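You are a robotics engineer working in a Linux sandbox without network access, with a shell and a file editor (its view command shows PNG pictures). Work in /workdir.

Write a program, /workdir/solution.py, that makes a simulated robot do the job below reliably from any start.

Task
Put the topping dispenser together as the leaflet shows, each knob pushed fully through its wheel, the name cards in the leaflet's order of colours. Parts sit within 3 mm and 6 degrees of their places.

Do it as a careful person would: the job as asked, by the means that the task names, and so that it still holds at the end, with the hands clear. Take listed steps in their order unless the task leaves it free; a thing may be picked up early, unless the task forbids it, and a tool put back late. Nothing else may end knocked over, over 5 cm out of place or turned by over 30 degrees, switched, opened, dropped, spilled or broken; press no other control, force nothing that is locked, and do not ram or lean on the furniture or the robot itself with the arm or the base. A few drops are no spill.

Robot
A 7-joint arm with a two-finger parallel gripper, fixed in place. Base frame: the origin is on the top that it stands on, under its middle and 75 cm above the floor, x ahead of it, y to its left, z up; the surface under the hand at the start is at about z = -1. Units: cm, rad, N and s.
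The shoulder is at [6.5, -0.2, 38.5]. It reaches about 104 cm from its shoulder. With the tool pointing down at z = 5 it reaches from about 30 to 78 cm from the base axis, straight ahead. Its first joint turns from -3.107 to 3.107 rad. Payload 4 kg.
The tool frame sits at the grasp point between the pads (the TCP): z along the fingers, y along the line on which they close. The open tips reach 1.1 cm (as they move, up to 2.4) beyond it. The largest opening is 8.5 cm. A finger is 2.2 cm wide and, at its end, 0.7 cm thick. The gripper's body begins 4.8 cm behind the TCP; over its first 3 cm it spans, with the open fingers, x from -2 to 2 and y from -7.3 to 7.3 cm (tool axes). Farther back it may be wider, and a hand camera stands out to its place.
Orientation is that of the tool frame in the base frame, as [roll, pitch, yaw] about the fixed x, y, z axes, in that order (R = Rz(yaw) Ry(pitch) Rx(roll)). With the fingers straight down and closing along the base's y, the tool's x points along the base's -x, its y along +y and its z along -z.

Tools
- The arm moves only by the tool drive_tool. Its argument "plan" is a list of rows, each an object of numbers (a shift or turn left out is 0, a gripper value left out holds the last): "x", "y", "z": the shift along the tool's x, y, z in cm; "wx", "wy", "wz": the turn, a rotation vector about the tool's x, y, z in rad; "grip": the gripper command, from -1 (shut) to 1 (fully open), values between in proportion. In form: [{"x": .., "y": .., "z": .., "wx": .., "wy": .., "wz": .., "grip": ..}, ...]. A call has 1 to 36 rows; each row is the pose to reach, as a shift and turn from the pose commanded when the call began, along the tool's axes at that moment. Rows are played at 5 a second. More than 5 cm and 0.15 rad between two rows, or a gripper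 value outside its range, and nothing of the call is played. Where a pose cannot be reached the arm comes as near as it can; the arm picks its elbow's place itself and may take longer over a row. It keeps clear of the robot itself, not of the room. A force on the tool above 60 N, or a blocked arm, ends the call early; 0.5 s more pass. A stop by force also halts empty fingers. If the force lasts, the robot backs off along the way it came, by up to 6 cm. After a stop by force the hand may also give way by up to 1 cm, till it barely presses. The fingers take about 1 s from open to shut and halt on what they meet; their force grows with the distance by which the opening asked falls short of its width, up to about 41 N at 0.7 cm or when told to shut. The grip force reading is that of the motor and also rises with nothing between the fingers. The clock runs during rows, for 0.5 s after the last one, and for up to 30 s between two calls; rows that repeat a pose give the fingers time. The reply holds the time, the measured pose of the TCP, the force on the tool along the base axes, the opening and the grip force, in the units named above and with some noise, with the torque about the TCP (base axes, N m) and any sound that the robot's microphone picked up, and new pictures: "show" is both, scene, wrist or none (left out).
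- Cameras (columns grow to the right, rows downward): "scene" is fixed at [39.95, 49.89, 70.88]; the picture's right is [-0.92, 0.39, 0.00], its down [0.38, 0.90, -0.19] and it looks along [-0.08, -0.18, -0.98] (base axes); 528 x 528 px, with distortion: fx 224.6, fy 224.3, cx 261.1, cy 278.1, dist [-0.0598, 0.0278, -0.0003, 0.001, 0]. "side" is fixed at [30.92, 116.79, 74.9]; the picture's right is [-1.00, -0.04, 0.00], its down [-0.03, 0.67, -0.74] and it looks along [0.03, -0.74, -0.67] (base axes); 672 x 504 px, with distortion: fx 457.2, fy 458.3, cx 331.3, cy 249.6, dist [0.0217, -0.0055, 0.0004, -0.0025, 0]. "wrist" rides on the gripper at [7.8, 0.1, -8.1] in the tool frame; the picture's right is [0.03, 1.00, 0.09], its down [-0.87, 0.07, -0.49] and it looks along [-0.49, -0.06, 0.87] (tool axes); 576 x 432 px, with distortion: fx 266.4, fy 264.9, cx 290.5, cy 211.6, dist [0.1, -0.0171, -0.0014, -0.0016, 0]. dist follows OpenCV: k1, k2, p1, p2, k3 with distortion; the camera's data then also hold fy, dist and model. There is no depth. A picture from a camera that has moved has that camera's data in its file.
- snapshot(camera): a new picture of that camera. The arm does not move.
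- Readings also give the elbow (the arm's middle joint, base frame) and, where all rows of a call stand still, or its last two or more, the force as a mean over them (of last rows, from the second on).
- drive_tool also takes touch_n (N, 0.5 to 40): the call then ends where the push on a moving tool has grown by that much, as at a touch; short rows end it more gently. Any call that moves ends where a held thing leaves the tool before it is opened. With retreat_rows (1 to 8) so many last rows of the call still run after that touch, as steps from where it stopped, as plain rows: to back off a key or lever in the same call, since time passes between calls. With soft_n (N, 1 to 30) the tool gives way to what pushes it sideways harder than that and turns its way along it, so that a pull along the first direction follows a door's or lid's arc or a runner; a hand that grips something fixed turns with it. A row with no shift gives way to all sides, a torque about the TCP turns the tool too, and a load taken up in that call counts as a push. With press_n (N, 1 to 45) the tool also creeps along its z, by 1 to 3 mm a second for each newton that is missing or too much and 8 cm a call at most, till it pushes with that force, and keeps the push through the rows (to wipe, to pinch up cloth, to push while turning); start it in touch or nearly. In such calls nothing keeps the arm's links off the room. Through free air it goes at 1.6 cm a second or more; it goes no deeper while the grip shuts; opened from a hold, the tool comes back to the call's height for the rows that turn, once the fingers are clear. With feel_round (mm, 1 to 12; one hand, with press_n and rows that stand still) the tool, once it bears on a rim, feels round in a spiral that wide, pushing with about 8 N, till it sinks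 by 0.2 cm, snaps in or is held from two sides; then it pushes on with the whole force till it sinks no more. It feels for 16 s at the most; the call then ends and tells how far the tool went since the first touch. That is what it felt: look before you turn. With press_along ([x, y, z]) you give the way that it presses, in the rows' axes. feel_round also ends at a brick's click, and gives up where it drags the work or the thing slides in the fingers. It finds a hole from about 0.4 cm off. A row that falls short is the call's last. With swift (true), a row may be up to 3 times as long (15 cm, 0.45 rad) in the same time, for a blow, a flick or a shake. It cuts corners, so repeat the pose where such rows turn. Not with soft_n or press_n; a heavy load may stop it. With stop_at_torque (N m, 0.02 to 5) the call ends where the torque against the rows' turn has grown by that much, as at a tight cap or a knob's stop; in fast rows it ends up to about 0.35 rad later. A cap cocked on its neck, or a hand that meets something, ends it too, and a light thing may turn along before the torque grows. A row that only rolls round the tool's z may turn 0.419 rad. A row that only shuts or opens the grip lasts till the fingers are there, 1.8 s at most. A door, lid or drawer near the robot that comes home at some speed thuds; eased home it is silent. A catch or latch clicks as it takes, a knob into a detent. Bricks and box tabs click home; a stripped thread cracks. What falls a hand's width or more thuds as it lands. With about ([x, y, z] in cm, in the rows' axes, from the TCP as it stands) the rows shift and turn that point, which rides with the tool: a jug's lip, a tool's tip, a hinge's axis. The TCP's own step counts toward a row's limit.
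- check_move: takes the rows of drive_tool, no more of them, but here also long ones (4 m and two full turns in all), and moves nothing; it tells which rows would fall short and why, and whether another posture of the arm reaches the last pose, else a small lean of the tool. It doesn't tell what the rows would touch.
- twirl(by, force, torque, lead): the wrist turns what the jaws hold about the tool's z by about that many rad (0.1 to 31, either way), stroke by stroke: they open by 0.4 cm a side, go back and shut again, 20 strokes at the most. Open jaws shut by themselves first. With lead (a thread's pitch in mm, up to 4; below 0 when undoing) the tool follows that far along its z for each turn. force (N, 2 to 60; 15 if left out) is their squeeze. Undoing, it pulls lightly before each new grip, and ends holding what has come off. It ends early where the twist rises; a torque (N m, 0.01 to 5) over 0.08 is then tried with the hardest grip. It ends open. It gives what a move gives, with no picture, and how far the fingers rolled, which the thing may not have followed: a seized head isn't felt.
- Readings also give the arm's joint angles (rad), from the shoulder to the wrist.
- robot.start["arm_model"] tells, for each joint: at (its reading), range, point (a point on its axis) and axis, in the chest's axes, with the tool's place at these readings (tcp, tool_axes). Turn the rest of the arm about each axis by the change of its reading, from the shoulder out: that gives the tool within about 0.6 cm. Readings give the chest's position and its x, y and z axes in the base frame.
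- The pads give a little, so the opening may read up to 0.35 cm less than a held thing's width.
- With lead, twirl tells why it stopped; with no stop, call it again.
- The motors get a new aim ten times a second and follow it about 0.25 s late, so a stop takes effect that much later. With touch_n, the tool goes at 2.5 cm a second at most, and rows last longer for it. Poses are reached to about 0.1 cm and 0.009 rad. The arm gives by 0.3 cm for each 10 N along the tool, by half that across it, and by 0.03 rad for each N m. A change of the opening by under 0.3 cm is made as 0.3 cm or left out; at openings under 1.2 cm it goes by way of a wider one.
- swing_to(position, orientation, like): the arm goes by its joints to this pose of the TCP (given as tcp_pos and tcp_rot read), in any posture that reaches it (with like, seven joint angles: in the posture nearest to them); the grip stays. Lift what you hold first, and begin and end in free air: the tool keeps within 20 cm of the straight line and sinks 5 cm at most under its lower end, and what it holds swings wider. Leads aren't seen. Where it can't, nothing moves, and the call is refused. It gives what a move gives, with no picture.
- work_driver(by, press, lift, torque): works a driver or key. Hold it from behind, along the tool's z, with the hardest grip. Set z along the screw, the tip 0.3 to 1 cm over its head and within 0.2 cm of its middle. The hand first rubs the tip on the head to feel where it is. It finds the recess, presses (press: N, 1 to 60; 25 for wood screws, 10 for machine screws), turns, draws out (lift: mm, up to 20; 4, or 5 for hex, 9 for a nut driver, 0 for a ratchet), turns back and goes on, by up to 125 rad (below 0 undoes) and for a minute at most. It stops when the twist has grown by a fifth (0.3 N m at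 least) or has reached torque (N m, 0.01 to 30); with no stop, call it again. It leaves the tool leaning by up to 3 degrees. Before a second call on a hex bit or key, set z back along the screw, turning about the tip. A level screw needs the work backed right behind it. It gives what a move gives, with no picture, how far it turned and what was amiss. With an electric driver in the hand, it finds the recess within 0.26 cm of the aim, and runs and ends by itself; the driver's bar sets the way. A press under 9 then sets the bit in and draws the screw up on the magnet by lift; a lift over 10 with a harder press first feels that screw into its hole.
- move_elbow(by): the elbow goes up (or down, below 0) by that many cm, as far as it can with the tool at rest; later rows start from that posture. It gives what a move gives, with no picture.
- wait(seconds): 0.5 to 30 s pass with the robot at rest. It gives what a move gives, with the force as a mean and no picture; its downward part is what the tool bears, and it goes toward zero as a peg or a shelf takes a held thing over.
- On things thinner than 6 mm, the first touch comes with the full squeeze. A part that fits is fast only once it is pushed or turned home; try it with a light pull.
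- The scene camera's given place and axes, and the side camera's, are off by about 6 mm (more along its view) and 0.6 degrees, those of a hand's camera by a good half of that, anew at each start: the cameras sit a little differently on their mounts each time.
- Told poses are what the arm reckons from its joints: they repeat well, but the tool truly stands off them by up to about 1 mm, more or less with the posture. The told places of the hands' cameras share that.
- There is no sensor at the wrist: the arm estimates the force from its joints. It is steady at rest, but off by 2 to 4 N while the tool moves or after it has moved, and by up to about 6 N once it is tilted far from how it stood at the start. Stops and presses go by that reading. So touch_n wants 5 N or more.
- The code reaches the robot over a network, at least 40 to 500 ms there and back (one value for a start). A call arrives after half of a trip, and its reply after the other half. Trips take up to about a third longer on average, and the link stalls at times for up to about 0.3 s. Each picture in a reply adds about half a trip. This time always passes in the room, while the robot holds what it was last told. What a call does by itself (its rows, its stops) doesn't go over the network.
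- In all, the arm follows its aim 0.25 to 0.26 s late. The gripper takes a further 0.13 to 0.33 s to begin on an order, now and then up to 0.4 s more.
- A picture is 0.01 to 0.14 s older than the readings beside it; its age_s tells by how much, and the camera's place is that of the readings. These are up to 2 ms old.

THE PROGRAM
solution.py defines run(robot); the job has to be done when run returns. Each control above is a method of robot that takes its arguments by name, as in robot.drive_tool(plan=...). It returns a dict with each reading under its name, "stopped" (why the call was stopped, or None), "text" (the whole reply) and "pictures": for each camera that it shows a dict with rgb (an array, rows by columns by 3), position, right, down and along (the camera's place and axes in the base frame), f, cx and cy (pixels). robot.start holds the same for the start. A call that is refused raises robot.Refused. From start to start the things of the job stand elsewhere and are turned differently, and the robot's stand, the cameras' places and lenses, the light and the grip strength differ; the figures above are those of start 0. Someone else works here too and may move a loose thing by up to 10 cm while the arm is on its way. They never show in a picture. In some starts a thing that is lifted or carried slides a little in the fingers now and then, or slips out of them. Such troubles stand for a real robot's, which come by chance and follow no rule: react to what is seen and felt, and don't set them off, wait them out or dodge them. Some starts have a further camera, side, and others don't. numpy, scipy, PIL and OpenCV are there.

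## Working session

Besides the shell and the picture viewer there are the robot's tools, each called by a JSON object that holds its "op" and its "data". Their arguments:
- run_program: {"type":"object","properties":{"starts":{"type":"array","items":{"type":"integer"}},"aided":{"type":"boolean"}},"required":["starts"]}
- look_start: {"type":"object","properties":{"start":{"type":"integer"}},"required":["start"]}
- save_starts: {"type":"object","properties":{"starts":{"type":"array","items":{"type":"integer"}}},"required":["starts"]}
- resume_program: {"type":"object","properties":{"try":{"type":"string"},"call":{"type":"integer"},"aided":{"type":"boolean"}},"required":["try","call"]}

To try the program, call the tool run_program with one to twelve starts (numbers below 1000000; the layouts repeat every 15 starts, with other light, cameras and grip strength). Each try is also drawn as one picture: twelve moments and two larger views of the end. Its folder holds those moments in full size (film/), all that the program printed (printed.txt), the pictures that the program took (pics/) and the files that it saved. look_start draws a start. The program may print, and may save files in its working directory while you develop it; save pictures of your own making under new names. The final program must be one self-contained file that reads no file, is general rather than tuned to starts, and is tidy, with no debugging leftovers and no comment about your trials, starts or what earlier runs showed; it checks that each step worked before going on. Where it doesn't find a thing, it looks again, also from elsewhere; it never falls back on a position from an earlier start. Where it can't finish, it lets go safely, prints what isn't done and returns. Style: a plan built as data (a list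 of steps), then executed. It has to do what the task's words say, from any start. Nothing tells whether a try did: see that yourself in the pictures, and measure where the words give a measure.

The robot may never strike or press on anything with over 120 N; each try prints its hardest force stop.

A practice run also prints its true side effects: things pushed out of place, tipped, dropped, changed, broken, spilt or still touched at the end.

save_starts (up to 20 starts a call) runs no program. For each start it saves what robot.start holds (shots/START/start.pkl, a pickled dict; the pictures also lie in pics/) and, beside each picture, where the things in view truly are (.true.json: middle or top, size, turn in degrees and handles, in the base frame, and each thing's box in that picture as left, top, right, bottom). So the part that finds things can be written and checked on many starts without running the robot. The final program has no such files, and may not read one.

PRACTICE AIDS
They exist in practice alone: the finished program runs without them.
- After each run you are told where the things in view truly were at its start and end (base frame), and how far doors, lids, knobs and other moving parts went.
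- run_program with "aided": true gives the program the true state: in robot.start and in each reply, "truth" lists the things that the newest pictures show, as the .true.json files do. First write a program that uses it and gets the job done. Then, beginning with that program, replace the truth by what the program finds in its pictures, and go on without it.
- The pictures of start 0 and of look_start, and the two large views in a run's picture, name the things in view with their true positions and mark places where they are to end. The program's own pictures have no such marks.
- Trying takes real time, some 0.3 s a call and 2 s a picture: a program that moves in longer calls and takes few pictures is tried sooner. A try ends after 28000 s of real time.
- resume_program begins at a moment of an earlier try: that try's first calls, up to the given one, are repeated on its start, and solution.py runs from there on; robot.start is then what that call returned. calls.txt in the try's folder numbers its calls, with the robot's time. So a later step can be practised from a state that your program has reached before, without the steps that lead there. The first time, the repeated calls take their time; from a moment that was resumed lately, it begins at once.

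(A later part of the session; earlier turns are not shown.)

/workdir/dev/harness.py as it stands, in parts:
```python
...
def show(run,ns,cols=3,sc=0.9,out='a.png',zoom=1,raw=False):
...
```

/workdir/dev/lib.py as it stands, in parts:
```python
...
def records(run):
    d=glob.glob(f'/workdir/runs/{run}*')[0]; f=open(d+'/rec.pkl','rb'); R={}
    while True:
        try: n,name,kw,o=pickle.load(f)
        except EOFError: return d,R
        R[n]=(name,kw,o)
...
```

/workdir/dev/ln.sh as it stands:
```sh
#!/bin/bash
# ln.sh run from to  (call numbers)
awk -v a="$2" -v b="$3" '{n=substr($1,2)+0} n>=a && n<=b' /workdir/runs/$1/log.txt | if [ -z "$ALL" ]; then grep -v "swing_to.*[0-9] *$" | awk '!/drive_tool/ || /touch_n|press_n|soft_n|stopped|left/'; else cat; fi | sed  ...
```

```bash
cd /workdir; cat src/g_bench.py
```

```text
# ----------------------------------------------------------------------------------------------
# What is known to be on the table
# ----------------------------------------------------------------------------------------------

class Part(Body):
    def __init__(self, kind, pose):
        super().__init__(kind.shape, pose)
        self.kind, self.bay = kind, None

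    @property
    def middle(self):
        return apply(self.place, self.kind.hull.middle)

    @property
    def corners(self):
        return apply(self.place, self.kind.hull.corners)


class Room:
    """The hulls that the hand and what it holds have to keep clear of."""

    def __init__(self, parts, floor):
        self.floor, self.hulls = floor, [part.kind.hull for part in parts]
        self.inverses = [inverse(part.place) for part in parts]
        self.margins = [part.kind.margin if part.on is None or part.kind in (HOPPER, LID) else 0.0 for part in parts]
        self.middles = np.array([apply(part.place, part.kind.hull.middle) for part in parts])
        self.radii = np.array([hull.radius for hull in self.hulls]) + self.margins
        self.tall = [k for k, part in enumerate(parts) if part.kind is not ROBOT and part.corners[:, 2].max() > 15]

    def gap(self, pose, shape, most=2.0):
        """The least room round a shape at a pose, up to most."""
        most = min((shape.corners @ pose[2, :3]).min() + pose[2, 3] - self.floor, most)
        for k in np.flatnonzero(shape.distance(apply(inverse(pose), self.middles)) - self.radii < most):
            most = self.hulls[k].gap(shape, self.inverses[k] @ pose, most + self.margins[k]) - self.margins[k]
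        return most

    def hand_gap(self, pose, opening, most=2.0):
        """The least room round the hand and the forearm, up to most."""
        forearm = apply(forearm_pose(joints_for(pose)), np.outer(np.linspace(0, FOREARM, 9), Z))
        for k in self.tall:
            most = min(self.hulls[k].distance(apply(self.inverses[k], forearm)).min() - 6, most)
        return self.gap(pose, hand_shape(round(opening, 1)), most)


@dataclass
class Region:
    """Where a search looks: in squares round some spots."""
    spots: np.ndarray
    slide: float  # half the side of a square
    rests: list = None  # how the thing lies there, if not as it usually does on the table
    ground: list = ()
    slacks: tuple = ((0.1, 0),)  # pairs of how far its height may be off and by how many degrees it may lean


def squares(pose, x, y, slide, **more):
    """The region that covers a stretch of the table, given in the frame of a pose."""
    ticks = 2 * slide * np.arange(-8, 9)
    spots = pose[:3, 3] + np.array(list(itertools.product(ticks, ticks, [0])))
    low, high = np.transpose([span(x), span(y)]) + [[-0.7 * slide], [0.7 * slide]]
    local = apply(inverse(pose), spots)[:, :2]
    return Region(spots[((local > low) & (local < high)).all(1)], slide, **more)


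class Bench:
    """The things on the table, as the pictures have shown them."""

    SURE = 0.45

    def __init__(self):
        self.parts, self.stand, self.table = [Part(ROBOT, np.eye(4))], None, -1.0
        self.headroom = 0.0  # kept over the table for things that haven't been found yet
        self.spots = np.zeros((0, 3))  # points of the table on which only things of the job have been seen
        self.foreign = np.zeros((0, 3))  # points that are taken by other things, off the table or unseen

    def add(self, part, bay=None):
        """Takes note of a part: loose, or fitted in a bay, with its frame turned as its seat's."""
        self.parts.append(part)
        if bay is not None:
            part.pose = part.pose @ nearest_twin(part.kind, part.place, self.seat(part.kind, bay))
            part.ride(self.stand)
            part.bay = bay

    def without(self, parts):
        other = copy.copy(self)
        other.parts = [part for part in self.parts if part not in parts]
        return other

    def built_up(self):
        """The bench as it will be when the lids are on."""
        later = self.without([part for part in self.parts if part.kind in STACK])
        for kind, bay in itertools.product(STACK, BAYS):
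            later.add(Part(kind, later.seat(kind, bay)), bay)
        return later

    def of(self, kind):
        return [part for part in self.parts if part.kind is kind]

    def loose(self, kind):
        return [part for part in self.of(kind) if part.on is None]

    def strays(self):
        """The loose parts that may be laid elsewhere on the table."""
        return [part for kind in (LID, CHUTE, WHEEL, HOPPER) for part in self.loose(kind)]

    def missing(self, kind):
        return kind.count - len(self.of(kind))

    def fitted(self, kind, bay):
        return next((part for part in self.of(kind) if part.bay == bay), None)

    def host(self, kind, bay):
        return self.stand if kind.host is STAND else self.fitted(kind.host, bay)

    def seat(self, kind, bay):
        """Where a part of a kind belongs in a bay."""
        return self.host(kind, bay).place @ shift(bay * PITCH if kind.host is STAND else 0) @ frame(kind.seat)

    def far_bays_first(self, kind):
        """The bays in the order in which no part of a kind has to be carried over one that is in already."""
        side = sum(apply(inverse(self.stand.pose), part.middle)[0] for part in self.loose(kind))
        return sorted(BAYS, key=lambda bay: bay * side)

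    def off_seat(self, part):
        return difference(self.seat(part.kind, part.bay), part.place)

    def seated(self, part):
        off = self.off_seat(part)
        leaning = np.linalg.norm(off[3:] * (1, part.kind not in (WHEEL, KNOB), 1))
        return off[:3] @ part.kind.outward < 0.24 and np.linalg.norm(off[:3]) < 0.35 and leaning < 4.5 * DEG

    def reseat(self, part, off=(0,) * 6):
        """Takes a fitted part to be off its seat by a shift and turn."""
        part.pose = inverse(self.stand.pose) @ nudged(self.seat(part.kind, part.bay), off)

    def snug(self, part):
        """Brings the pose of a part that sits in its place within the play that it has there."""
        play = np.r_[0.11, 0.11, 0.03, np.array([0.25, 0.25, 2]) * DEG]
        self.reseat(part, np.clip(self.off_seat(part), -play, play))

    def room(self, *leave_out):
        return Room([part for part in self.parts if part not in leave_out], self.table + self.headroom)

    def clutter_height(self, poses):
        """The top of the tallest loose part that someone may have moved under some tool poses."""
        way = np.array(poses)[:, :2, 3]
        return max([self.table + self.headroom] + [part.corners[:, 2].max() for part in self.parts if part.kind.host
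                                                   and part.on is None and cdist(way, part.corners[:, :2]).min() < 16])

    def under(self, points):
        """Whether the table lies under all of some points."""
        return cdist(points[:, :2], self.spots[:, :2]).min(1).max() < 2

    def inland(self, point):
        """A level shift that leads from a point away from the table's edge; the nearer that is, the longer."""
        offsets = (self.spots - point) * (1, 1, 0)
        near = offsets[np.linalg.norm(offsets, axis=1) < 22]
        return 1.4 * near.sum(0) / (len(near) + 1)

    def level(self):
        """Sets the stand level, and takes the table's height from it."""
        self.stand.pose = frame(self.stand.pose[:3, 3]) @ turn(Z, heading(self.stand.pose))
        self.table = self.stand.pose[2, 3]

    def tiles(self, x, y, size):
        """The middles of squares that cover a stretch of the table, given in the stand's frame."""
        ticks = [np.linspace(low + size / 2, high - size / 2, math.ceil((high - low) / size)) for low, high in (x, y)]
        return apply(self.stand.pose, [(a, b, 0) for k, a in enumerate(ticks[0]) for b in ticks[1][::(-1) ** k]])

    def best_views(self, views, middle, radius, count):
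        """The views that show a patch nearest, steepest and least hidden."""
        def badness(view):
            sight = view.pose[:3, 3] - middle
            return np.linalg.norm(sight) / min(unit(sight)[2], 0.9) ** 3 * (6 - 5 * view.share_seen(patch, screens))

        patch = middle + np.c_[np.vstack([polygon(radius, 10), polygon(radius / 2, 5)]), np.zeros(15)]
        screens = [part for part in self.parts if part.kind in (ROBOT, STAND, LEAFLET)]
        return sorted((view for view in views if view.shows(view.project(middle))), key=badness)[:count]

    def settle(self, part, views, height=0.1, lookalikes=(np.eye(4),), wobble=0.0):
        """Fits a loose part to some views, starting from each of some turns. Returns how well it agrees."""
        def belief(cm, degrees):
            return Belief(part, (cm, cm, height), (wobble, wobble, degrees), frame(part.middle))

        wobble = max(wobble, part.kind.wobble)
        start, guesses, outcomes = part.pose, [], [(0.0, part.pose)]
        for lookalike in lookalikes:
            part.pose = start @ lookalike
            guesses.append((seek(views, belief(0.5, min(30 / part.shape.radius, 10)), self.parts), part.pose))
        for share, part.pose in ranked(guesses)[:2]:
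            if share > 0.35:
                seek(views, belief(0.25, 15 / part.shape.radius), self.parts, 8)
                outcomes.append((fit([(view, part) for view in views], [belief(0.5, 5)], self.parts), part.pose))
        agreement, part.pose = ranked(outcomes)[0]
        return agreement

    def tumble(self, part, views):
        """Fits a loose part to some views in whatever attitude, near where it is. Returns how well it agrees."""
        middle, outcomes = part.kind.hull.middle, []
        guesses = [(0, frame(part.middle, axes) @ frame(-middle)) for axes in Rotation.random(200, 0).as_matrix()]
        for keep, cm, degrees, reach in ((40, (0.4, 0.4, 0.8), 9, 20), (12, 0.4, 7, 14), (4, 0.3, 5, 14)):
            for k, (_, part.pose) in enumerate(guesses):
                guesses[k] = seek(views, Belief(part, cm, degrees, frame(part.middle)), self.parts, reach), part.pose
            guesses = ranked(guesses)[:keep]
        for _, part.pose in guesses:
            outcomes.append((self.settle(part, views, 0.3, part.kind.lookalikes, 3), part.pose))
        agreement, part.pose = ranked(outcomes)[0]
        return agreement

    def out_of_bounds(self, points):
        """Which points are where no part can be: in or on the robot's foot, or far from the table."""
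        off = cdist(points[:, :2], self.spots[:, :2]).min(1) > 7 if len(self.spots) else np.hypot(*points.T[:2]) > 90
        return off | (ROBOT.hull.distance(np.minimum(points, (math.inf, math.inf, 9))) < 2.5)

    def overlaps(self, part):
        if self.out_of_bounds(part.middle[None])[0]:
            return True
        return any(np.linalg.norm(other.middle - part.middle) < 2.2
                   or other.kind.hull.distance(apply(inverse(other.place), [part.middle]))[0] < 0
                   for other in self.parts if other is not part and other.kind is not TRAY)

    def matched(self, kind, views, region):
        """Parts of a kind that may lie in a region, the likeliest first, each after its likeness and agreement."""
        sign, slide, candidates, distinct = kind.sign or kind.shape, region.slide, [], []
        for spot, rest in itertools.product(region.spots, region.rests or kind.rests[:1]):
            body = Body(sign, moved(rest, (*(spot - apply(rest, sign.middle))[:2], self.table)))
            for view in self.best_views(views, apply(body.pose, sign.middle), 0.7 * (slide + sign.radius), kind.glances):
                candidates += matches(view, body, distinct_yaws(kind, rest), slide, self.parts, region.ground)
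        for likeness, pose in ranked(candidates):
            if len(distinct) < 100 and not self.overlaps(Part(kind, pose)) and \
                    all(cm > 0.7 or rad > 0.2 for cm, rad in (apart(pose, other) for _, other in distinct)):
                distinct.append((likeness, pose))
        for likeness, pose in distinct:
            nearest = self.best_views(views, apply(pose, sign.middle), sign.radius, 3) or views[:1]
            closer = matches(nearest[0], Body(sign, pose), np.arange(-1, 2) * kind.yaws.step * DEG, max(slide / 4, 1.5),
                             self.parts, region.ground)
            likeness, pose = ranked(closer or [(likeness, pose)])[0]
            for height, wobble in region.slacks:
                part = Part(kind, pose)
                agreement = self.settle(part, nearest, height, kind.lookalikes, wobble) - 0.06 * bool(wobble)
                yield likeness, agreement - 0.12 * (cdist([part.middle[:2]], self.foreign[:, :2]) < 1.5).any(), part

    def search(self, kind, views, region, count=1, least=0.48):
        """Looks for things of a kind in a region, and adds up to count of them."""
        def add_better_than(need):
            for _, agreement, part in ranked(found):
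                if len(added) < count and agreement > need and part not in added and not self.overlaps(part):
                    added.append(part)
                    self.parts.append(part)
            return added

        found, added = [], []
        for likeness, agreement, part in self.matched(kind, views, region) if count else ():
            found.append((agreement ** 2 * likeness, agreement, part))
            if len(found) >= 5 + 4 * count and len(add_better_than(max(least, 0.6))) == count:
                break
        return add_better_than(least)

    def sighted(self, kind, sighting, views, middles):
        """Parts of a kind in any attitude where its colours show near some middles, each after its agreement."""
        top = max(part.corners[:, 2].max() for part in self.parts if part.kind not in (ROBOT, LEAFLET))
        spots = sighting.spots((*middles.min(0)[:2] - 9, self.table), (*middles.max(0)[:2] + 9, top + 4))
        for spot in spots[~self.out_of_bounds(spots)][:4]:
            nearest = self.best_views(views, spot, 3, 4)
            for pose in sighting.poses(nearest, spot, self.table) if nearest else ():
                part = Part(kind, pose)
                yield self.settle(part, nearest, 0.3, wobble=5) - 0.06, part

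    def leads(self, kind, views, regions, hints=()):
        """Pairs of a merit and a part that may be a lost one: in some regions, above them, or as one of some hints."""
        def nearest(part):
            return self.best_views(views, part.middle, 3, 4)

        def cover(part):
            return sighting.cover(nearest(part), part.pose[:3, :3], part.pose[:3, 3]) if sighting else 0.14

        def plausible(part, air):
            return (len(nearest(part)) > 1 and not self.overlaps(part)
                    and Room(self.without(self.of(LEAFLET)).parts, self.table).gap(part.pose, kind.hull, 3) < air)

        sighting = kind not in (CATCHER, HOPPER, TRAY) and Sighting(kind.shape, views, self.parts)
        found = [(self.settle(part, nearest(part), 0.3, wobble=3) - 0.06, part) for part in hints if nearest(part)]
        for region in regions:
            for k, (_, agreement, part) in enumerate(self.matched(kind, views, region)):
                found.append((agreement, part))
                if k - len(region.spots) > (8 if ranked(found)[0][0] > 0.66 else 55):
                    break
        if sighting:
            found += self.sighted(kind, sighting, views, np.vstack([region.spots for region in regions]))
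        found = [lead for lead in ranked(found) if plausible(lead[1], 2.0)]
        if found and found[0][0] < 0.6 and kind.shape.radius < 10:
            part = Part(kind, max(found, key=lambda lead: 0.2 * lead[0] + cover(lead[1]))[1].pose)
            found.append((self.tumble(part, nearest(part)) - 0.06, part))
        return ranked((score + min(cover(part), 0.3) / 2, part) for score, part in found if plausible(part, 0.8))


def distinct_yaws(kind, rest):
    """The kind's yaws, without those at which it would look as at an earlier one."""
    repeats = [rotation_vector((rest @ twin @ inverse(rest))[:3, :3]) for twin in kind.twins]
    period = min([abs(w[2]) for w in repeats if abs(w[2]) > 0.1 and math.hypot(*w[:2]) < 0.01] + [2 * math.pi])
    return [yaw * DEG for yaw in kind.yaws if yaw * DEG < period - 0.01]
```

```bash
cd /workdir; cat runs/044_start46/printed.txt | head -20; ls runs/044_start46/mine | grep -v "^[0-9]" | tr '\n' ' '; cd dev; python - <<'E'
from harness import *
d,R=records('044_start46')
print([n for n in range(172,182) if os.path.exists(f'{d}/mine/{n:03d}.pkl')])
show('044_start46',[174,176,180],3,1.0)
E
```

```text
[147] wheel (left): the fingers didn't close on it
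[171] wheel (left): it slipped out of the fingers
[226] wheel (right): no grasp brings it there
[237] wheel (right): no grasp brings it there
[248] wheel (right): no grasp brings it there
[259] wheel (right): no grasp brings it there
[338] knob (left): it slipped out of the fingers
[481] knob (middle): the fingers didn't close on it
Not done: wheel (right): no grasp brings it there.
Not done: knob (right): an earlier part is missing.
Not done: hopper (right): an earlier part is missing.
Not done: lid (right): an earlier part is missing.
again147.pkl again172.pkl again226.pkl again237.pkl again248.pkl again259.pkl again348.pkl again490.pkl step0.pkl step1.pkl step10.pkl step11.pkl step12.pkl step13.pkl step14.pkl step15.pkl step16.pkl step17.pkl step18.pkl step19.pkl step2.pkl step20.pkl step21.pkl step22.pkl step23.pkl step24.pkl step25.pkl step26.pkl step27.pkl step28.pkl step29.pkl step3.pkl step4.pkl step5.pkl step6.pkl step7.pkl step8.pkl step9.pkl step99.pkl [174, 176, 178, 180, 181]
```

View /workdir/v/a.png

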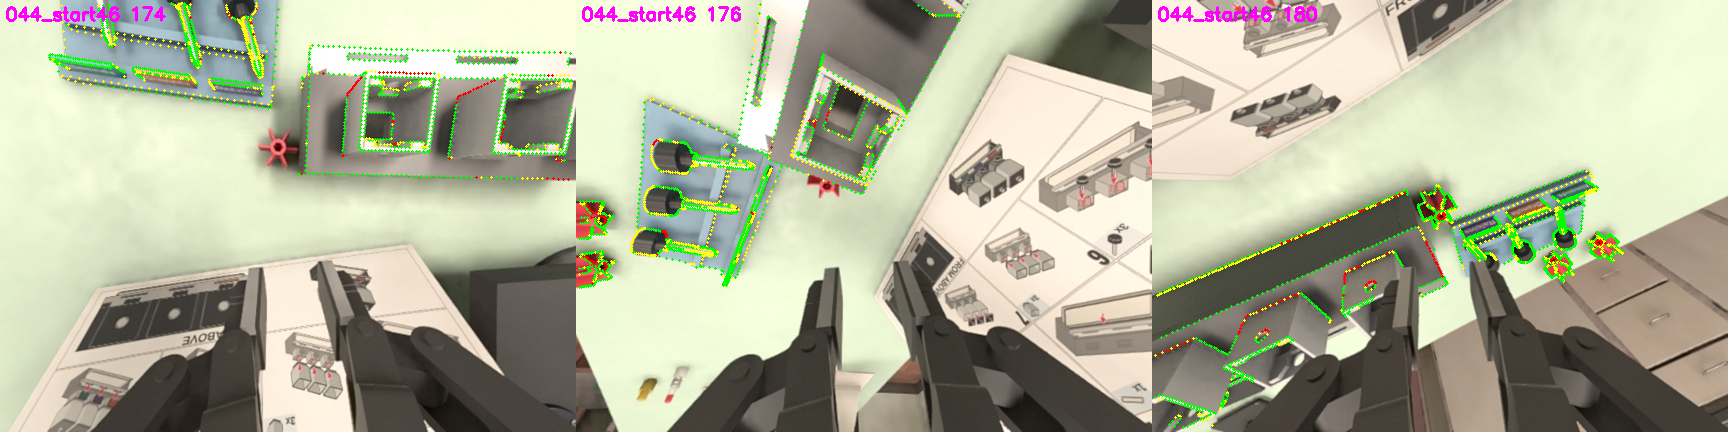

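```bash
cd /workdir; cat runs/044_start54/printed.txt; W=170 dev/ln.sh 044_start54 68 104 | grep -v "snapshot"; W=170 dev/ln.sh 044_start54 280 380 | grep "take\|insert\|TROUBLE\|measure\|TOUCH\|lay_down\|accept"; grep -h "inserted" runs/044_*/log.txt | awk '{k=$4; for(i=1;i<=NF;i++) if($i=="probes") p=$(i+1); c[k" "p]++} END{for(x in c) print x,c[x]}' | sort | tr '\n' ';'
```

```text
[131] crumb catcher (middle): it didn't go in
[205] crumb catcher (middle): it didn't go in
[280] crumb catcher (middle): it didn't go in
[307] crumb catcher (middle): it slipped out of the fingers
[394] chute (right): it isn't where it was
[816] knob (right): it slipped out of the fingers
[997] lid (right): it didn't go in
[69 5 t15 [ 29.39 -20.15 6.65] F [-0.5, 0.9, 0.6] w 2.41 23.1 
[70 held 0.71 -0.03 0 0.01 / -0.1 0.2 0.1
[71 9 t8 [ 29.39 -20.16 3.66] F [0.3, -0.1, 0.0] w 2.41 23.0 
[76 stand 0.92 -0.01 -0.03 0 / 0 0.0 -0.1
[76 take crumb catcher [45.5 21.8 -0.6] tilt 0 w 0.3
[79 settle crumb catcher 0.71 0.14 -0.03 -0.02 / 0.1 0 -0.0
[80 3 t9 [50.93 22.44 2.31] F [-0.9, 0.6, 1.6] w 2.38 0 
[83 held 0.69 0 0.01 0 / 0.3 0 0.1
[87 stand 0.8 0.06 0.03 0 / 0 0 0.3
[88 2 t15 [44.38 14.67 5.09] F [0.2, 1.3, 0.5] w 0.29 21.2 
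[89 held 0.61 0 0 0 / 0.2 0 0.0
[89 stand 0 0 0 0 / 0 0.0 0.0
[90 3 t9 [41.96 15.25 4.55] F [0.2, 0.7, 0.4] w 0.29 21.8 
[91 held 0.77 0 0 0 / 0.1 -0.1 -0.0
[91 stand 0.41 0 -0.06 0 / 0 0.0 -0.1
[91 insert tilt 1 [35.98 16.4 3.11]
[93 32 t8 [37.81 16.05 3.51] F [3.5, 0.0, 1.0] w 0.58 24.6 stopped in row 27: TOUCH
[95 held 0.81 -0.01 0 0 / 0.2 0.3 0.0
[95 stand 0.41 0 0.05 0 / 0 0 0.0
[97 32 t8 [38.18 15.99 3.57] F [3.2, -0.3, -0.4] w 0.47 24.1 stopped in row 26: TOUCH
[99 held 0.74 -0.01 0 0 / 0.1 0.3 -0.0
[99 stand 0.41 0 0.11 0 / 0 0 0.1
[101 32 t8 [38.47 15.99 3.68] F [2.4, -1.7, -0.1] w 0.43 22.9 stopped in row 23: TOUCH
[103 held 0.71 0 0 0 / 0.1 0.2 0.0
[103 stand 0.44 0 0.01 0 / 0 0.0 0.0
[280 TROUBLE in insert it didn't go in
[280 lay_down [45.5 21.1 -0.6]
[299 take crumb catcher [45.4 21.1 -0.6] tilt 0 w 0.3
[307 2 [50.87 20.98 13.01] F [-0.4, 1.2, 0.1] w 0 20.9 stopped in row 2: the held thing left the tool; the commanded pose is now the measured one
[307 TROUBLE in go it slipped out of the fingers
[317 accept crumb catcher [45.9 25. 0.2] up [0. 0. 1.]
[319 take crumb catcher [45.9 25. -0.6] tilt 0 w 0.3
[335 insert tilt 1 [34.13 18.61 3.1 ]
[337 inserted crumb catcher (middle) probes 1 [ 0.05 -0.01 -0.02]
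[350 measure crumb catcher (middle) 0.73 0 -0.15 -0.03 / 0.9 0 -0.3
[350 take chute [ 9.8 43.5 -0.6] tilt 30 w 5.6
[364 insert tilt 30 [21.37 8.65 11.56]
[366 inserted chute (left) probes 1 [0. 0.05 0.03]
[371 measure chute (left) 0.87 0 0.02 0.01 / 0 0 0.0
[371 take chute [46.1 43.3 -0.6] tilt 15 w 5.6
chute 1 29;crumb 1 8;hopper 1 16;hopper 2 1;lid 1 14;lid 4 1;orange 1 6;orange 2 1;orange 6 1;purple 1 5;purple 2 3;teal 1 9;wheel 1 22;wheel 2 3;
```

```bash
cd /workdir; W=170 dev/ln.sh 044_start54 104 131 | grep "TOUCH\|stand"; W=170 dev/ln.sh 044_start54 322 338 | grep "held\|stand\|t8"; echo;  W=170 dev/ln.sh 044_start54 940 1030 | grep "held\|host\|t8\|take\|insert\|measure" | cut -c1-100; cd dev; python - <<'E'
from harness import *
show('044_start54',[76,91,103,335,961,965],3,1.0)
E
grep -h "inserted" ../runs/04[0-2]_*/log.txt | awk '{k=$4; for(i=1;i<=NF;i++) if($i=="probes") p=$(i+1); c[k" "p]++} END{for(x in c) print x,c[x]}' | sort | tr '\n' ';'
```

```text
[107 stand 0.41 0 0.15 0 / 0 0 0.2
[109 32 t8 [36.77 16.19 3.46] F [3.6, -0.4, -0.1] w 0.68 25.6 stopped in row 32: TOUCH
[111 stand 0.47 -0.01 0.05 0 / 0 0 0.2
[113 32 t8 [38.7 16. 3.59] F [3.1, 0.5, 0.1] w 0.4 22.3 stopped in row 21: TOUCH
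[115 stand 0.47 0 0.03 0 / 0 0.0 0.1
[117 32 t8 [39.02 16.13 3.93] F [3.6, 0.6, -0.1] w 0.32 21.4 stopped in row 19: TOUCH
[119 stand 0.47 -0.01 0.01 0 / 0 0 0.1
[121 32 t8 [37.38 16.23 3.64] F [2.6, -0.2, -1.3] w 0.58 24.8 stopped in row 28: TOUCH
[123 stand 0.47 -0.01 0.06 0 / 0 0 0.2
[125 32 t8 [38.33 16.05 3.59] F [2.6, -1.4, 0.4] w 0.43 22.8 stopped in row 22: TOUCH
[127 stand 0.5 -0.01 -0.02 0 / 0 0.0 0.1
[129 32 t8 [37.49 15.99 3.54] F [3.2, -0.2, 0.7] w 0.5 24.1 stopped in row 26: TOUCH
[131 stand 0.47 0 0.09 0 / 0 0 0.2
[327 held 0.82 0 0.01 0 / 0.3 0.1 0.1
[331 stand 0.8 0.04 -0.02 0 / 0 0 0.2
[333 held 0.82 0 0 0 / 0.2 0 -0.0
[333 stand 0 0 0 0 / 0 0.0 0.0
[335 held 0.81 0 0 0 / 0.1 0 -0.0
[335 stand 0.38 0 -0.05 0 / 0 0.0 -0.0
[337 32 t8 [34.14 18.66 3.08] F [-1.2, 0.9, -1.6] w 0.29 21.2 

[942 host 0.63 0.02 0.01 0 / 0 0 -0.2
[942 measure hopper (left) 0.82 0.06 -0.12 0.08 / 0 -0.3 -0.0
[942 take lid [ 29.4 -20.2 -0.6] tilt 0 w 2.4
[951 held 0.76 0.01 -0.01 0.01 / 0.1 0.2 -0.0
[955 held 0.56 -0.16 0 0.42 / -0.1 -0.9 0.2
[955 host 0.58 -0.01 -0.05 -0.02 / 0 0.1 0.1
[957 held 0.63 0 0 0 / -0.2 0 0.2
[957 host 0.62 0.02 -0.02 0 / 0 0 -0.8
[957 insert tilt 1 [21.75 29.65 27.75]
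[959 6 t8 [21.81 29.64 28.26] F [0.3, 0.3, 1.1] w 2.41 23.2 stopped in row 6: TOUCH
[961 held 0.64 0.01 0 0 / -0.1 -0.2 0.2
[961 host 0.63 0 0 0 / 0 0 -0.3
[963 7 t8 [21.79 29.51 28.29] F [-0.3, 0.2, 2.2] w 2.41 23.2 stopped in row 7: TOUCH
[965 held 0.64 0.02 0 0 / -0.2 -0.6 0.2
[965 host 0.63 0 -0.02 0 / 0 0.0 -0.2
[967 6 t8 [21.78 29.63 28.28] F [-1.3, 0.0, 1.8] w 2.41 22.6 stopped in row 6: TOUCH
[969 held 0.65 0.01 0 0 / -0.1 -0.1 0.1
[969 host 0.62 0 0 0 / 0 0 -0.2
[971 6 t8 [21.8 29.78 28.28] F [-1.0, 0.2, 1.4] w 2.41 22.4 stopped in row 6: TOUCH
[973 held 0.66 0.01 0 0 / -0.1 -0.4 0.1
[973 host 0.58 0.01 -0.01 0 / 0 0 -0.4
[975 6 t8 [21.94 29.59 28.21] F [0.1, 0.5, 0.4] w 2.41 23.3 stopped in row 6: TOUCH
[977 held 0.65 -0.01 -0.01 0 / -0.2 -0.1 0.1
[977 host 0.56 -0.07 0.07 0 / 0 0 -0.8
[979 7 t8 [21.65 29.62 28.23] F [-0.3, 0.2, 0.4] w 2.41 23.2 stopped in row 7: TOUCH
[981 held 0.67 0.02 0 0 / -0.1 -0.6 0.1
[981 host 0.56 0.02 -0.06 0 / 0 0.0 0.3
[983 7 t8 [21.83 29.36 28.27] F [-0.1, 1.1, 1.8] w 2.41 22.9 stopped in row 7: TOUCH
[985 held 0.68 0.03 0 0 / -0.1 -0.6 0.1
[985 host 0.63 -0.08 0.06 0 / 0 0 -1.3
[987 6 t8 [21.9 29.54 28.26] F [-0.3, 0.8, 1.9] w 2.41 22.5 stopped in row 6: TOUCH
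[989 held 0.66 0 0 0 / -0.1 -0.1 0.1
[989 host 0.65 0.01 -0.02 0 / 0 0.0 -0.0
[991 7 t8 [21.69 29.53 28.26] F [0.2, 0.5, 0.2] w 2.41 22.2 stopped in row 7: TOUCH
[993 held 0.63 0.02 0 0 / -0.1 -0.5 0.1
[993 host 0.63 -0.02 0.01 0 / 0 0 -0.3
[995 7 t8 [21.78 29.58 28.24] F [0.4, -0.7, 0.2] w 2.41 22.5 stopped in row 7: TOUCH
[997 held 0.65 0 0 0 / -0.1 -0.2 0.1
[997 host 0.67 0 0.01 0 / 0 0.0 1.1
[997 TROUBLE in insert it didn't go in
[1003 held 0.65 0 0 0 / -0.2 0.3 0.2
[1004 9 t8 [15.89 47.66 4.09] F [-1.0, 0.5, -1.2] w 2.41 22.9 
[1027 host 0.7 0.04 -0.08 0 / 0 0.0 0.2
[1027 measure hopper (right) 0.7 -0.10 0.08 0.04 / 0.4 -0.1 -0.2
[1027 take lid [16. 47.6 -0.6] tilt 0 w 2.4
chute 1 57;crumb 1 20;crumb 2 1;hopper 1 35;lid 1 29;lid 2 1;lid 4 1;lid 8 1;orange 1 10;orange 2 2;orange 3 2;purple 1 8;purple 2 1;purple 3 3;purple 7 1;teal 1 9;teal 2 2;teal 3 3;wheel 1 35;wheel 2 1;wheel 3 7;wheel 4 1;wheel 6 1;
```

View /workdir/v/a.png

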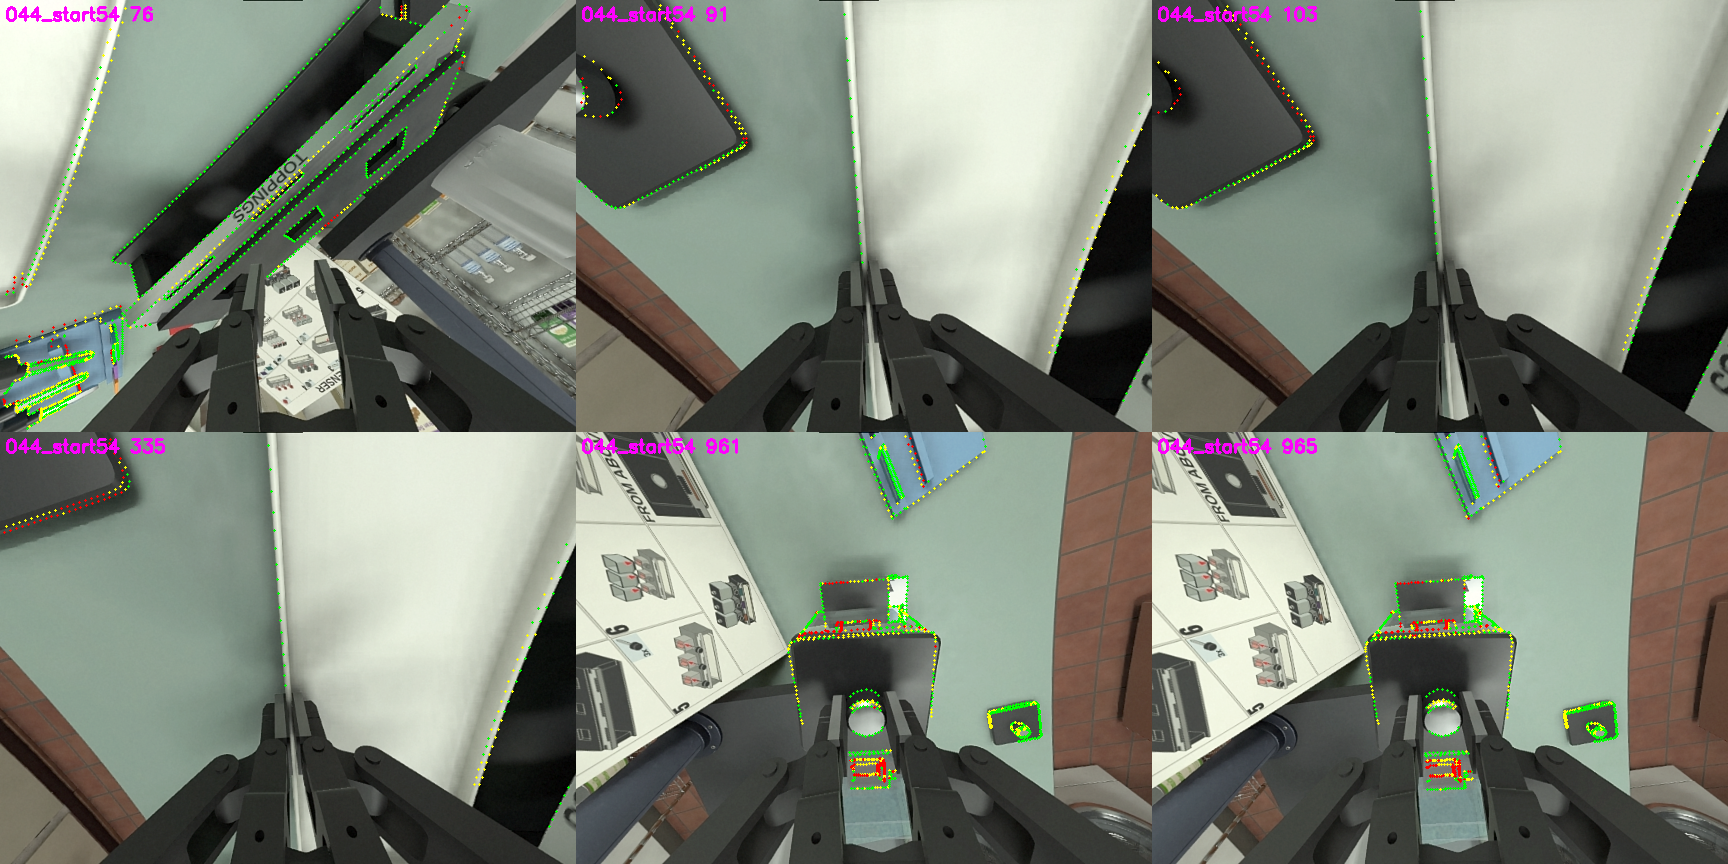

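```bash
cd /workdir; grep "settle crumb\|take crumb" runs/044_start54/log.txt | cut -c1-90 | head -14; for r in runs/04[124]_*; do echo -n "${r: -11}:$(grep -m1 "settle crumb" $r/log.txt | awk '{print $6,$7}') "; done; echo; head -12 runs/044_start51/printed.txt; grep "search\|accept\|leads" runs/044_start51/log.txt | head -36 | cut -c1-200
```

```text
[76 224s]  take crumb catcher [45.5 21.8 -0.6] tilt 0 w 0.3
[79 230s]   settle crumb catcher 0.71 0.14 -0.03 -0.02 / 0.1 -0.0 -0.0
[148 395s]   settle crumb catcher 0.56 0.55 0.13 -0.03 / -0.2 0.1 -0.1
[150 399s]  take crumb catcher [45.4 22.5 -0.5] tilt 0 w 0.3
[153 412s]   settle crumb catcher 0.79 -0.29 -0.03 -0.00 / -0.2 -0.0 0.0
[222 587s]   settle crumb catcher 0.59 -0.46 0.02 -0.01 / -0.3 0.1 0.1
[224 592s]  take crumb catcher [45.4 21.7 -0.6] tilt 1 w 0.3
[227 605s]   settle crumb catcher 0.74 -0.62 -0.02 -0.01 / 0.2 -0.1 -0.0
[299 789s]  take crumb catcher [45.4 21.1 -0.6] tilt 0 w 0.3
[302 802s]   settle crumb catcher 0.72 -0.64 0.04 0.00 / 0.1 -0.1 0.4
[319 841s]  take crumb catcher [45.9 25.  -0.6] tilt 0 w 0.3
[323 856s]   settle crumb catcher 0.83 0.00 0.03 0.00 / 0.0 -0.0 -0.0
/041_start0:0.82 -0.14 /041_start1:0.86 0.12 /041_start2:0.86 0.04 /041_start3:0.84 -0.17 /041_start4:0.87 -0.07 /041_start6:0.85 -0.04 /041_start7:0.81 -0.04 /041_start8:0.86 -0.11 042_start41:0.87 -0.15 042_start42:0.84 -0.02 042_start45:0.86 -0.13 042_start46:0.87 0.05 042_start49:0.86 -0.07 042_start50:0.85 -0.09 042_start51:0.0 0.00 042_start52:0.88 0.04 044_start38:0.87 -0.02 044_start45:0.86 -0.16 044_start46:0.87 0.12 044_start50:0.87 -0.12 044_start51:0.36 0.20 044_start52:0.89 0.16 044_start53:0.89 0.12 044_start54:0.71 0.14 044_start55:0.87 0.04 
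[236] crumb catcher (middle): no grasp brings it there
[302] chute (left): it isn't where it was
[437] chute (left): it isn't where it was
[611] chute (left): it isn't where it was
[810] chute (left): it isn't where it was
[1163] knob (middle): the fingers didn't close on it
[1226] knob (middle): it slipped out of the fingers
[1430] hopper (right): it isn't where it was
[1472] hopper (right): no grasp brings it there
[1557] hopper (right): no grasp brings it there
[1583] hopper (right): no grasp brings it there
[1609] hopper (right): no grasp brings it there
[2 4s]  search stand [] cpu 3
[4 9s]  search stand [] cpu 6
[7 18s]  search stand [([38.0, 6.0, 3.0], 0.9)] cpu 8
[26 52s]  search crumb catcher [([51.0, -8.0, 0.0], 0.71)] cpu 15
[26 52s]  search leaflet [([37.0, 42.0, 12.0], 0.65)] cpu 26
[47 116s]  search tray [([64.0, 27.0, 1.0], 0.85)] cpu 40
[47 116s]  search lid [([42.0, -29.0, 1.0], 0.93), ([28.0, -23.0, 1.0], 0.9), ([16.0, -8.0, 1.0], 0.91)] cpu 50
[47 116s]  search chute [([59.0, 44.0, 3.0], 0.79), ([53.0, 36.0, 3.0], 0.83), ([50.0, 28.0, 3.0], 0.8)] cpu 70
[47 116s]  search wheel [([79.0, 40.0, 2.0], 0.86), ([78.0, 17.0, 2.0], 0.85), ([72.0, 12.0, 2.0], 0.84)] cpu 83
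[47 116s]  search hopper [([11.0, -28.0, 5.0], 0.78)] cpu 100
[77 194s]  search hopper [] cpu 119
[115 284s]  search hopper [] cpu 137
[123 318s]  search orange card [([62.0, 36.0, 2.0], 0.91)] cpu 138
[123 318s]  search purple card [([56.0, 23.0, 2.0], 0.89)] cpu 138
[123 318s]  search teal card [([59.0, 29.0, 2.0], 0.85)] cpu 139
[123 318s]  search knob [([63.0, 21.0, 2.0], 0.78), ([66.0, 26.0, 2.0], 0.73), ([67.0, 33.0, 2.0], 0.75)] cpu 145
[123 318s]  leads hopper 50 [(0.48, [39.6, 13.9, 12.7]), (0.48, [39.6, 14.0, 12.5]), (0.39, [6.4, -17.5, 3.3])] cpu 275
[129 362s]  leads hopper 5 [(0.54, [28.8, -9.5, 14.0]), (0.53, [30.7, -9.8, 14.2]), (0.48, [31.4, -5.3, 14.2])] cpu 306
[135 408s]  leads hopper 5 [(0.63, [28.6, -10.1, 13.9]), (0.58, [30.8, -9.4, 14.3]), (0.54, [30.9, -9.6, 14.2])] cpu 338
[135 408s]  accept hopper [ 28.6 -10.1  13.9] up [0.88 0.45 0.15]
[166 486s]  leads hopper 71 [(0.61, [39.6, 13.9, 12.6]), (0.54, [39.6, 14.3, 11.6]), (0.39, [6.4, -17.5, 3.3])] cpu 466
[172 537s]  leads hopper 5 [(0.52, [31.4, -4.1, 14.7]), (0.43, [31.7, -4.5, 14.1]), (0.35, [31.4, -4.8, 13.6])] cpu 504
[178 584s]  leads hopper 5 [(0.6, [32.0, -4.6, 14.3]), (0.47, [32.4, -4.6, 14.2]), (0.43, [32.4, -4.8, 14.3])] cpu 539
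[216 683s]  leads hopper 92 [(0.61, [39.6, 13.9, 12.6]), (0.54, [39.6, 14.3, 11.6]), (0.53, [7.7, -17.9, 5.0])] cpu 663
[223 736s]  leads hopper 5 [(0.56, [32.1, -4.6, 14.8]), (0.43, [31.7, -4.5, 14.1]), (0.4, [31.7, -4.9, 14.0])] cpu 698
[229 782s]  leads hopper 5 [(0.64, [31.4, -4.7, 16.0]), (0.46, [32.1, -4.1, 15.4]), (0.38, [32.1, -3.8, 14.1])] cpu 734
[229 782s]  accept hopper [31.4 -4.7 16. ] up [ 0.62  0.33 -0.71]
[253 854s]  leads crumb catcher 4 [(0.07, [42.8, 6.3, 0.6]), (0.07, [54.1, -1.0, 0.6]), (0.01, [42.8, 6.3, 0.6])] cpu 737
[254 854s]  search crumb catcher [([51.0, -8.0, 1.0], 0.71)] cpu 742
[311 995s]  leads chute 4 [(0.83, [48.0, 30.4, 3.2]), (0.83, [47.9, 30.3, 3.2]), (0.77, [48.0, 30.4, 3.2])] cpu 787
[320 1042s]  leads chute 5 [(0.84, [47.9, 30.3, 3.2]), (0.82, [48.0, 30.3, 3.2]), (0.8, [47.9, 30.3, 3.2])] cpu 796
[320 1042s]  accept chute [47.9 30.3  3.2] up [-0. -0.  1.]
[454 1393s]  leads chute 4 [(0.54, [54.7, -7.7, 3.2]), (0.48, [54.6, -8.5, 2.3]), (0.31, [42.6, 5.0, 3.4])] cpu 875
[466 1441s]  leads chute 5 [(0.58, [54.5, -8.5, 3.1]), (0.56, [54.5, -8.6, 3.2]), (0.45, [54.7, -7.7, 3.2])] cpu 902
[466 1441s]  leads chute 7 [(0.59, [54.5, -8.5, 3.1]), (0.56, [12.8, -41.2, 2.0]), (0.54, [23.7, -44.7, 4.1])] cpu 1028
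[476 1494s]  leads chute 5 [(0.3, [12.9, -36.1, 3.4]), (0.0, [11.9, -36.0, 2.9]), (0.0, [13.5, -35.5, 2.8])] cpu 1061
```

```bash
cd /workdir; grep -n "glare" src/*.py; sed -n '/^class Outline/,/^def matches/p' src/d_view.py
```

```text
src/d_view.py:66:    def glare(self):
src/d_view.py:283:        size[(colours.min((0, 2), initial=1) > 0.45) & (view.glare[tuple(pixels[inside, ::-1].astype(int).T)] > 0)] = 0
src/i_survey.py:156:            if self.bench.missing(CATCHER) and np.mean([view.glare.mean() for view in self.views] or 0) > 0.06:
src/i_survey.py:164:        """Searches the scene camera's picture for a white thing, which is lost in the glare of the hand's."""
class Outline:
    """The edge points of a body that a view should show, with the colour step expected at each."""

    def __init__(self, view, body, others, most=400):
        self.view, self.body = view, body
        self.points, self.tangents = body.shape.points, body.shape.tangents
        local, pixels, normals = self.locate()
        inside = np.flatnonzero(view.shows(pixels))
        if body not in view.riders:
            inside = inside[(view.astride(local[inside], 6 * normals[inside], view.riders)[2] == NOTHING).all(0)]
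        local, scene = local[inside], [body] + [other for other in [*others, *view.riders] if other is not body]
        ranges, colours, finishes = view.astride(local, 0.6 * normals[inside], scene)
        step = colours[0] - colours[1]
        size, shiny = np.linalg.norm(vivid(step), axis=1), (finishes == SHINY).any(0)
        behind, vague = ranges - 0.988 * np.linalg.norm(local, axis=1), finishes == VAGUE
        faint = (size > 0.1) & (size < 0.3) & (finishes == NOTHING).any(0) & ~shiny  # counts along broad faces only
        beside = view.astride(local[faint], 0.6 * view.focal[0] * normals[inside][faint] / local[faint, 2:], scene)[1]
        faint[faint] = (beside == colours[:, faint]).all((0, 2))
        shiny |= faint
        size[(colours.min((0, 2), initial=1) > 0.45) & (view.glare[tuple(pixels[inside, ::-1].astype(int).T)] > 0)] = 0
        keep = np.flatnonzero((behind > np.where(vague, 3, -0.05)).all(0) & (size > np.where(shiny, 0.1, 0.2)))
        if len(keep) > most:
            keep = keep[np.linspace(0, len(keep) - 1, most).astype(int)]
        self.points, self.tangents, self.found = (rows[inside[keep]] for rows in (self.points, self.tangents, pixels))
        # Either side of an edge may be the brighter one on metal, on glass and between strong colours.
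        self.step, self.tint_step = unit(step)[keep], (tint(colours[0]) - tint(colours[1]))[keep]
        self.coloured = np.linalg.norm(self.tint_step, axis=1) > 0.28
        glassy = (finishes.min(0, initial=VAGUE) == NOTHING) & (finishes.max(0, initial=NOTHING) == CLEAR)
        self.either_way = (shiny & (size < 0.7) | glassy | vague.any(0))[keep] | self.coloured

    def locate(self):
        to_camera = inverse(self.view.pose) @ self.body.place
        local = apply(to_camera, self.points)
        pixels = self.view.pixels(local)
        along = unit(self.view.pixels(local + 0.01 * self.tangents @ to_camera[:3, :3].T) - pixels)
        return local, pixels, along[:, ::-1] * (1, -1)

    def profiles(self, reach):
        """The colours across each point, every half pixel, and how well they step as expected."""
        _, pixels, normals = self.locate()
        spots = pixels[:, None] + np.arange(-reach - 3, reach + 3.01, 0.5)[:, None] * normals[:, None]
        colours = sum(sample(self.view.rgb, spots + slide * normals[:, None, ::-1] * (1, -1)).astype(np.float32)
                      for slide in (-1, 0, 1)) / 3
        slope, tinting = (cv2.filter2D(values, -1, np.array([[-1, -3, -3, 0, 3, 3, 1]]) / 12.0)[:, 5:-5]
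                          for values in (colours, tint(colours / 255)))
        slope = np.where(self.either_way[:, None], np.linalg.norm(slope, axis=2) - 1.5,
                         np.einsum("nkc,nc->nk", slope, self.step))
        share = np.einsum("nkc,nc->nk", tinting, self.tint_step) / ((self.tint_step ** 2).sum(1, keepdims=True) + 1e-9)
        slope[self.coloured] *= np.clip(share[self.coloured] / 0.1, 0, 1)
        before, here, after = slope[:, :-2], slope[:, 1:-1], slope[:, 2:]
        return colours, np.where((here > before) & (here >= after) & (here > 3), here, 0)

    def search(self, reach):
        """Finds for each point the likeliest step within reach (pixels); sets found and strength."""
        _, pixels, normals = self.locate()
        colours, steps = self.profiles(reach)
        rows, offsets = np.arange(len(pixels)), np.arange(-reach, reach + 0.01, 0.5)
        best = (np.sqrt(steps) * np.exp(-0.5 * (offsets / (0.7 * reach)) ** 2)).argmax(1)
        self.strength = np.minimum(steps[rows, best] / 12, 1)
        # A lens blurs light itself, so the middle of a step is taken from the squares of the values.
        rises = np.diff(colours[rows[:, None], best[:, None] + np.arange(13)] ** 2, axis=1)
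        rises = np.maximum(np.einsum("nkc,nc->nk", rises, unit(rises[:, 3:-3].sum(1))), 1e-6)
        ticks, middle = np.arange(-2.75, 3, 0.5), np.zeros(len(rows))
        for _ in range(4):
            weights = rises * np.exp(-0.5 * ((ticks - middle[:, None]) / 1.2) ** 2)
            middle = weights @ ticks / weights.sum(1)
        self.found = pixels + np.where(self.strength > 0, offsets[best] + middle, 0)[:, None] * normals

    def residuals(self):
        """Misses in pixels, and their derivatives by the body's pose and by the camera's."""
        local, pixels, normals = self.locate()
        flat = local[:, :2] / local[:, 2:]
        gain = self.view.focal[0] / local[:, 2:] * (1 + 2 * self.view.dist[0] * (flat ** 2).sum(1, keepdims=True))
        by_local = gain * np.c_[normals, -(normals * flat).sum(1)]
        by_point = by_local @ (inverse(self.view.pose) @ self.body.place)[:3, :3]
        return (((self.found - pixels) * normals).sum(1), np.c_[by_point, np.cross(self.points, by_point)],
                -np.c_[by_local, np.cross(local, by_local)])

    def agreement(self):
        """How many points lie on an edge of the picture."""
        self.search(2)
        return float((np.minimum(2 * self.strength, 1) * (np.abs(self.residuals()[0]) < 1.2)).sum())


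class Belief:
    """Where a body or camera is thought to be, and by how much it may be off, along and about some frame's axes."""

    def __init__(self, thing, cm, degrees, about=None):
        self.thing, self.pose = thing, thing.pose
        spread = np.r_[np.broadcast_to(cm, 3), np.broadcast_to(degrees, 3) * DEG]
        self.root = (np.eye(6) if about is None else adjoint(inverse(about) @ thing.pose)) / spread[:, None]


DRAWS = np.vstack([np.zeros(6), np.random.default_rng(0).normal(size=(1500, 6))])


def seek(views, belief, others, reach=14):
    """Moves a body to the best of many poses drawn from a belief. Returns the share of edge points that it suits."""
    body, rates, merits = belief.thing, [np.zeros((0, 6))], [np.zeros((0, 4 * reach + 1))]
    for outline in (Outline(view, body, others, 300 // len(views)) for view in views):
        if len(outline.points):
            rates.append(outline.residuals()[1])
            merits.append(np.sqrt(np.minimum(outline.profiles(reach)[1] / 12, 1)))
    spread, best = np.linalg.inv(belief.root), np.zeros(6)
    rates, merits = np.float32(2 * np.vstack(rates) @ spread), np.pad(np.vstack(merits), ((0, 0), (6, 6)))
    for scale, count, slack in ((1.0, 1500, 5), (0.3, 500, 3), (0.1, 200, 3)):
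        table = np.float32(np.max([np.roll(merits, k, 1) * (1 - (k / (slack + 1)) ** 2) for k in range(-slack, slack + 1)], 0))
        draws = best + scale * DRAWS[:count]
        columns = np.clip(rates @ np.float32(draws.T) + (2 * reach + 6.5), 0, table.shape[1] - 1).astype(np.int32)
        shares = np.take_along_axis(table, columns, 1).sum(0) / (len(table) + 10)
        best = draws[(shares - 0.004 * (draws ** 2).sum(1)).argmax()]
    body.pose = nudged(body.pose, spread @ best)
    return shares.max()


def fit(sightings, beliefs, others=(), reaches=(3, 2.5, 2)):
    """Moves the things of the beliefs till the bodies' edges meet those in the views.

    sightings: pairs of a view and a body. Returns the share of edge points that agree.
    """
    slots = {id(belief.thing): slice(6 * k, 6 * k + 6) for k, belief in enumerate(beliefs)}
    outlines = []
    for stage, reach in enumerate(reaches):
        if stage in (0, len(reaches) - 2):
            outlines = [Outline(view, body, others) for view, body in sightings]
            outlines = [outline for outline in outlines if len(outline.points)]
        for outline in outlines:
            outline.search(reach)
        for _ in range(2):
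            normal, pull = np.zeros((6 * len(beliefs),) * 2), np.zeros(6 * len(beliefs))
            for belief in beliefs:
                slot, information = slots[id(belief.thing)], belief.root.T @ belief.root
                normal[slot, slot] += information
                pull[slot] += information @ difference(belief.thing.pose, belief.pose)
            for outline in outlines:
                miss, by_body, by_camera = outline.residuals()
                jacobian = np.zeros((len(miss), len(pull)))
                by_carrier = by_body @ adjoint(inverse(outline.body.pose))
                for thing, part in ((outline.body, by_body), (outline.body.on, by_carrier),
                                    (outline.view.camera, by_camera)):
                    if id(thing) in slots:
                        jacobian[:, slots[id(thing)]] = part
                weight = 0.3 * outline.strength / (1 + (miss / (0.35 * reach)) ** 2)
                normal += jacobian.T @ (jacobian * weight[:, None])
                pull += jacobian.T @ (miss * weight)
            step = np.linalg.solve(normal, pull)
            for belief in beliefs:
                belief.thing.pose = nudged(belief.thing.pose, step[slots[id(belief.thing)]])
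    return sum(outline.agreement() for outline in outlines) / (sum(len(outline.points) for outline in outlines) + 10)


def refit(views, belief, others, reach=14):
    """Seeks a body and fits it. Returns the share of edge points that agree."""
    seek(views, belief, others, reach)
    return fit([(view, belief.thing) for view in views], [belief], others)


def ranked(outcomes):
    """Entries that begin with a score, the best first."""
    return sorted(outcomes, key=lambda outcome: -outcome[0])
```

{"op": "save_starts", "data": {"starts": [54]}}

```text
shots/54: start.pkl, pics/000_scene.true.json, pics/000_wrist.true.json, pics/000_side.true.json
```

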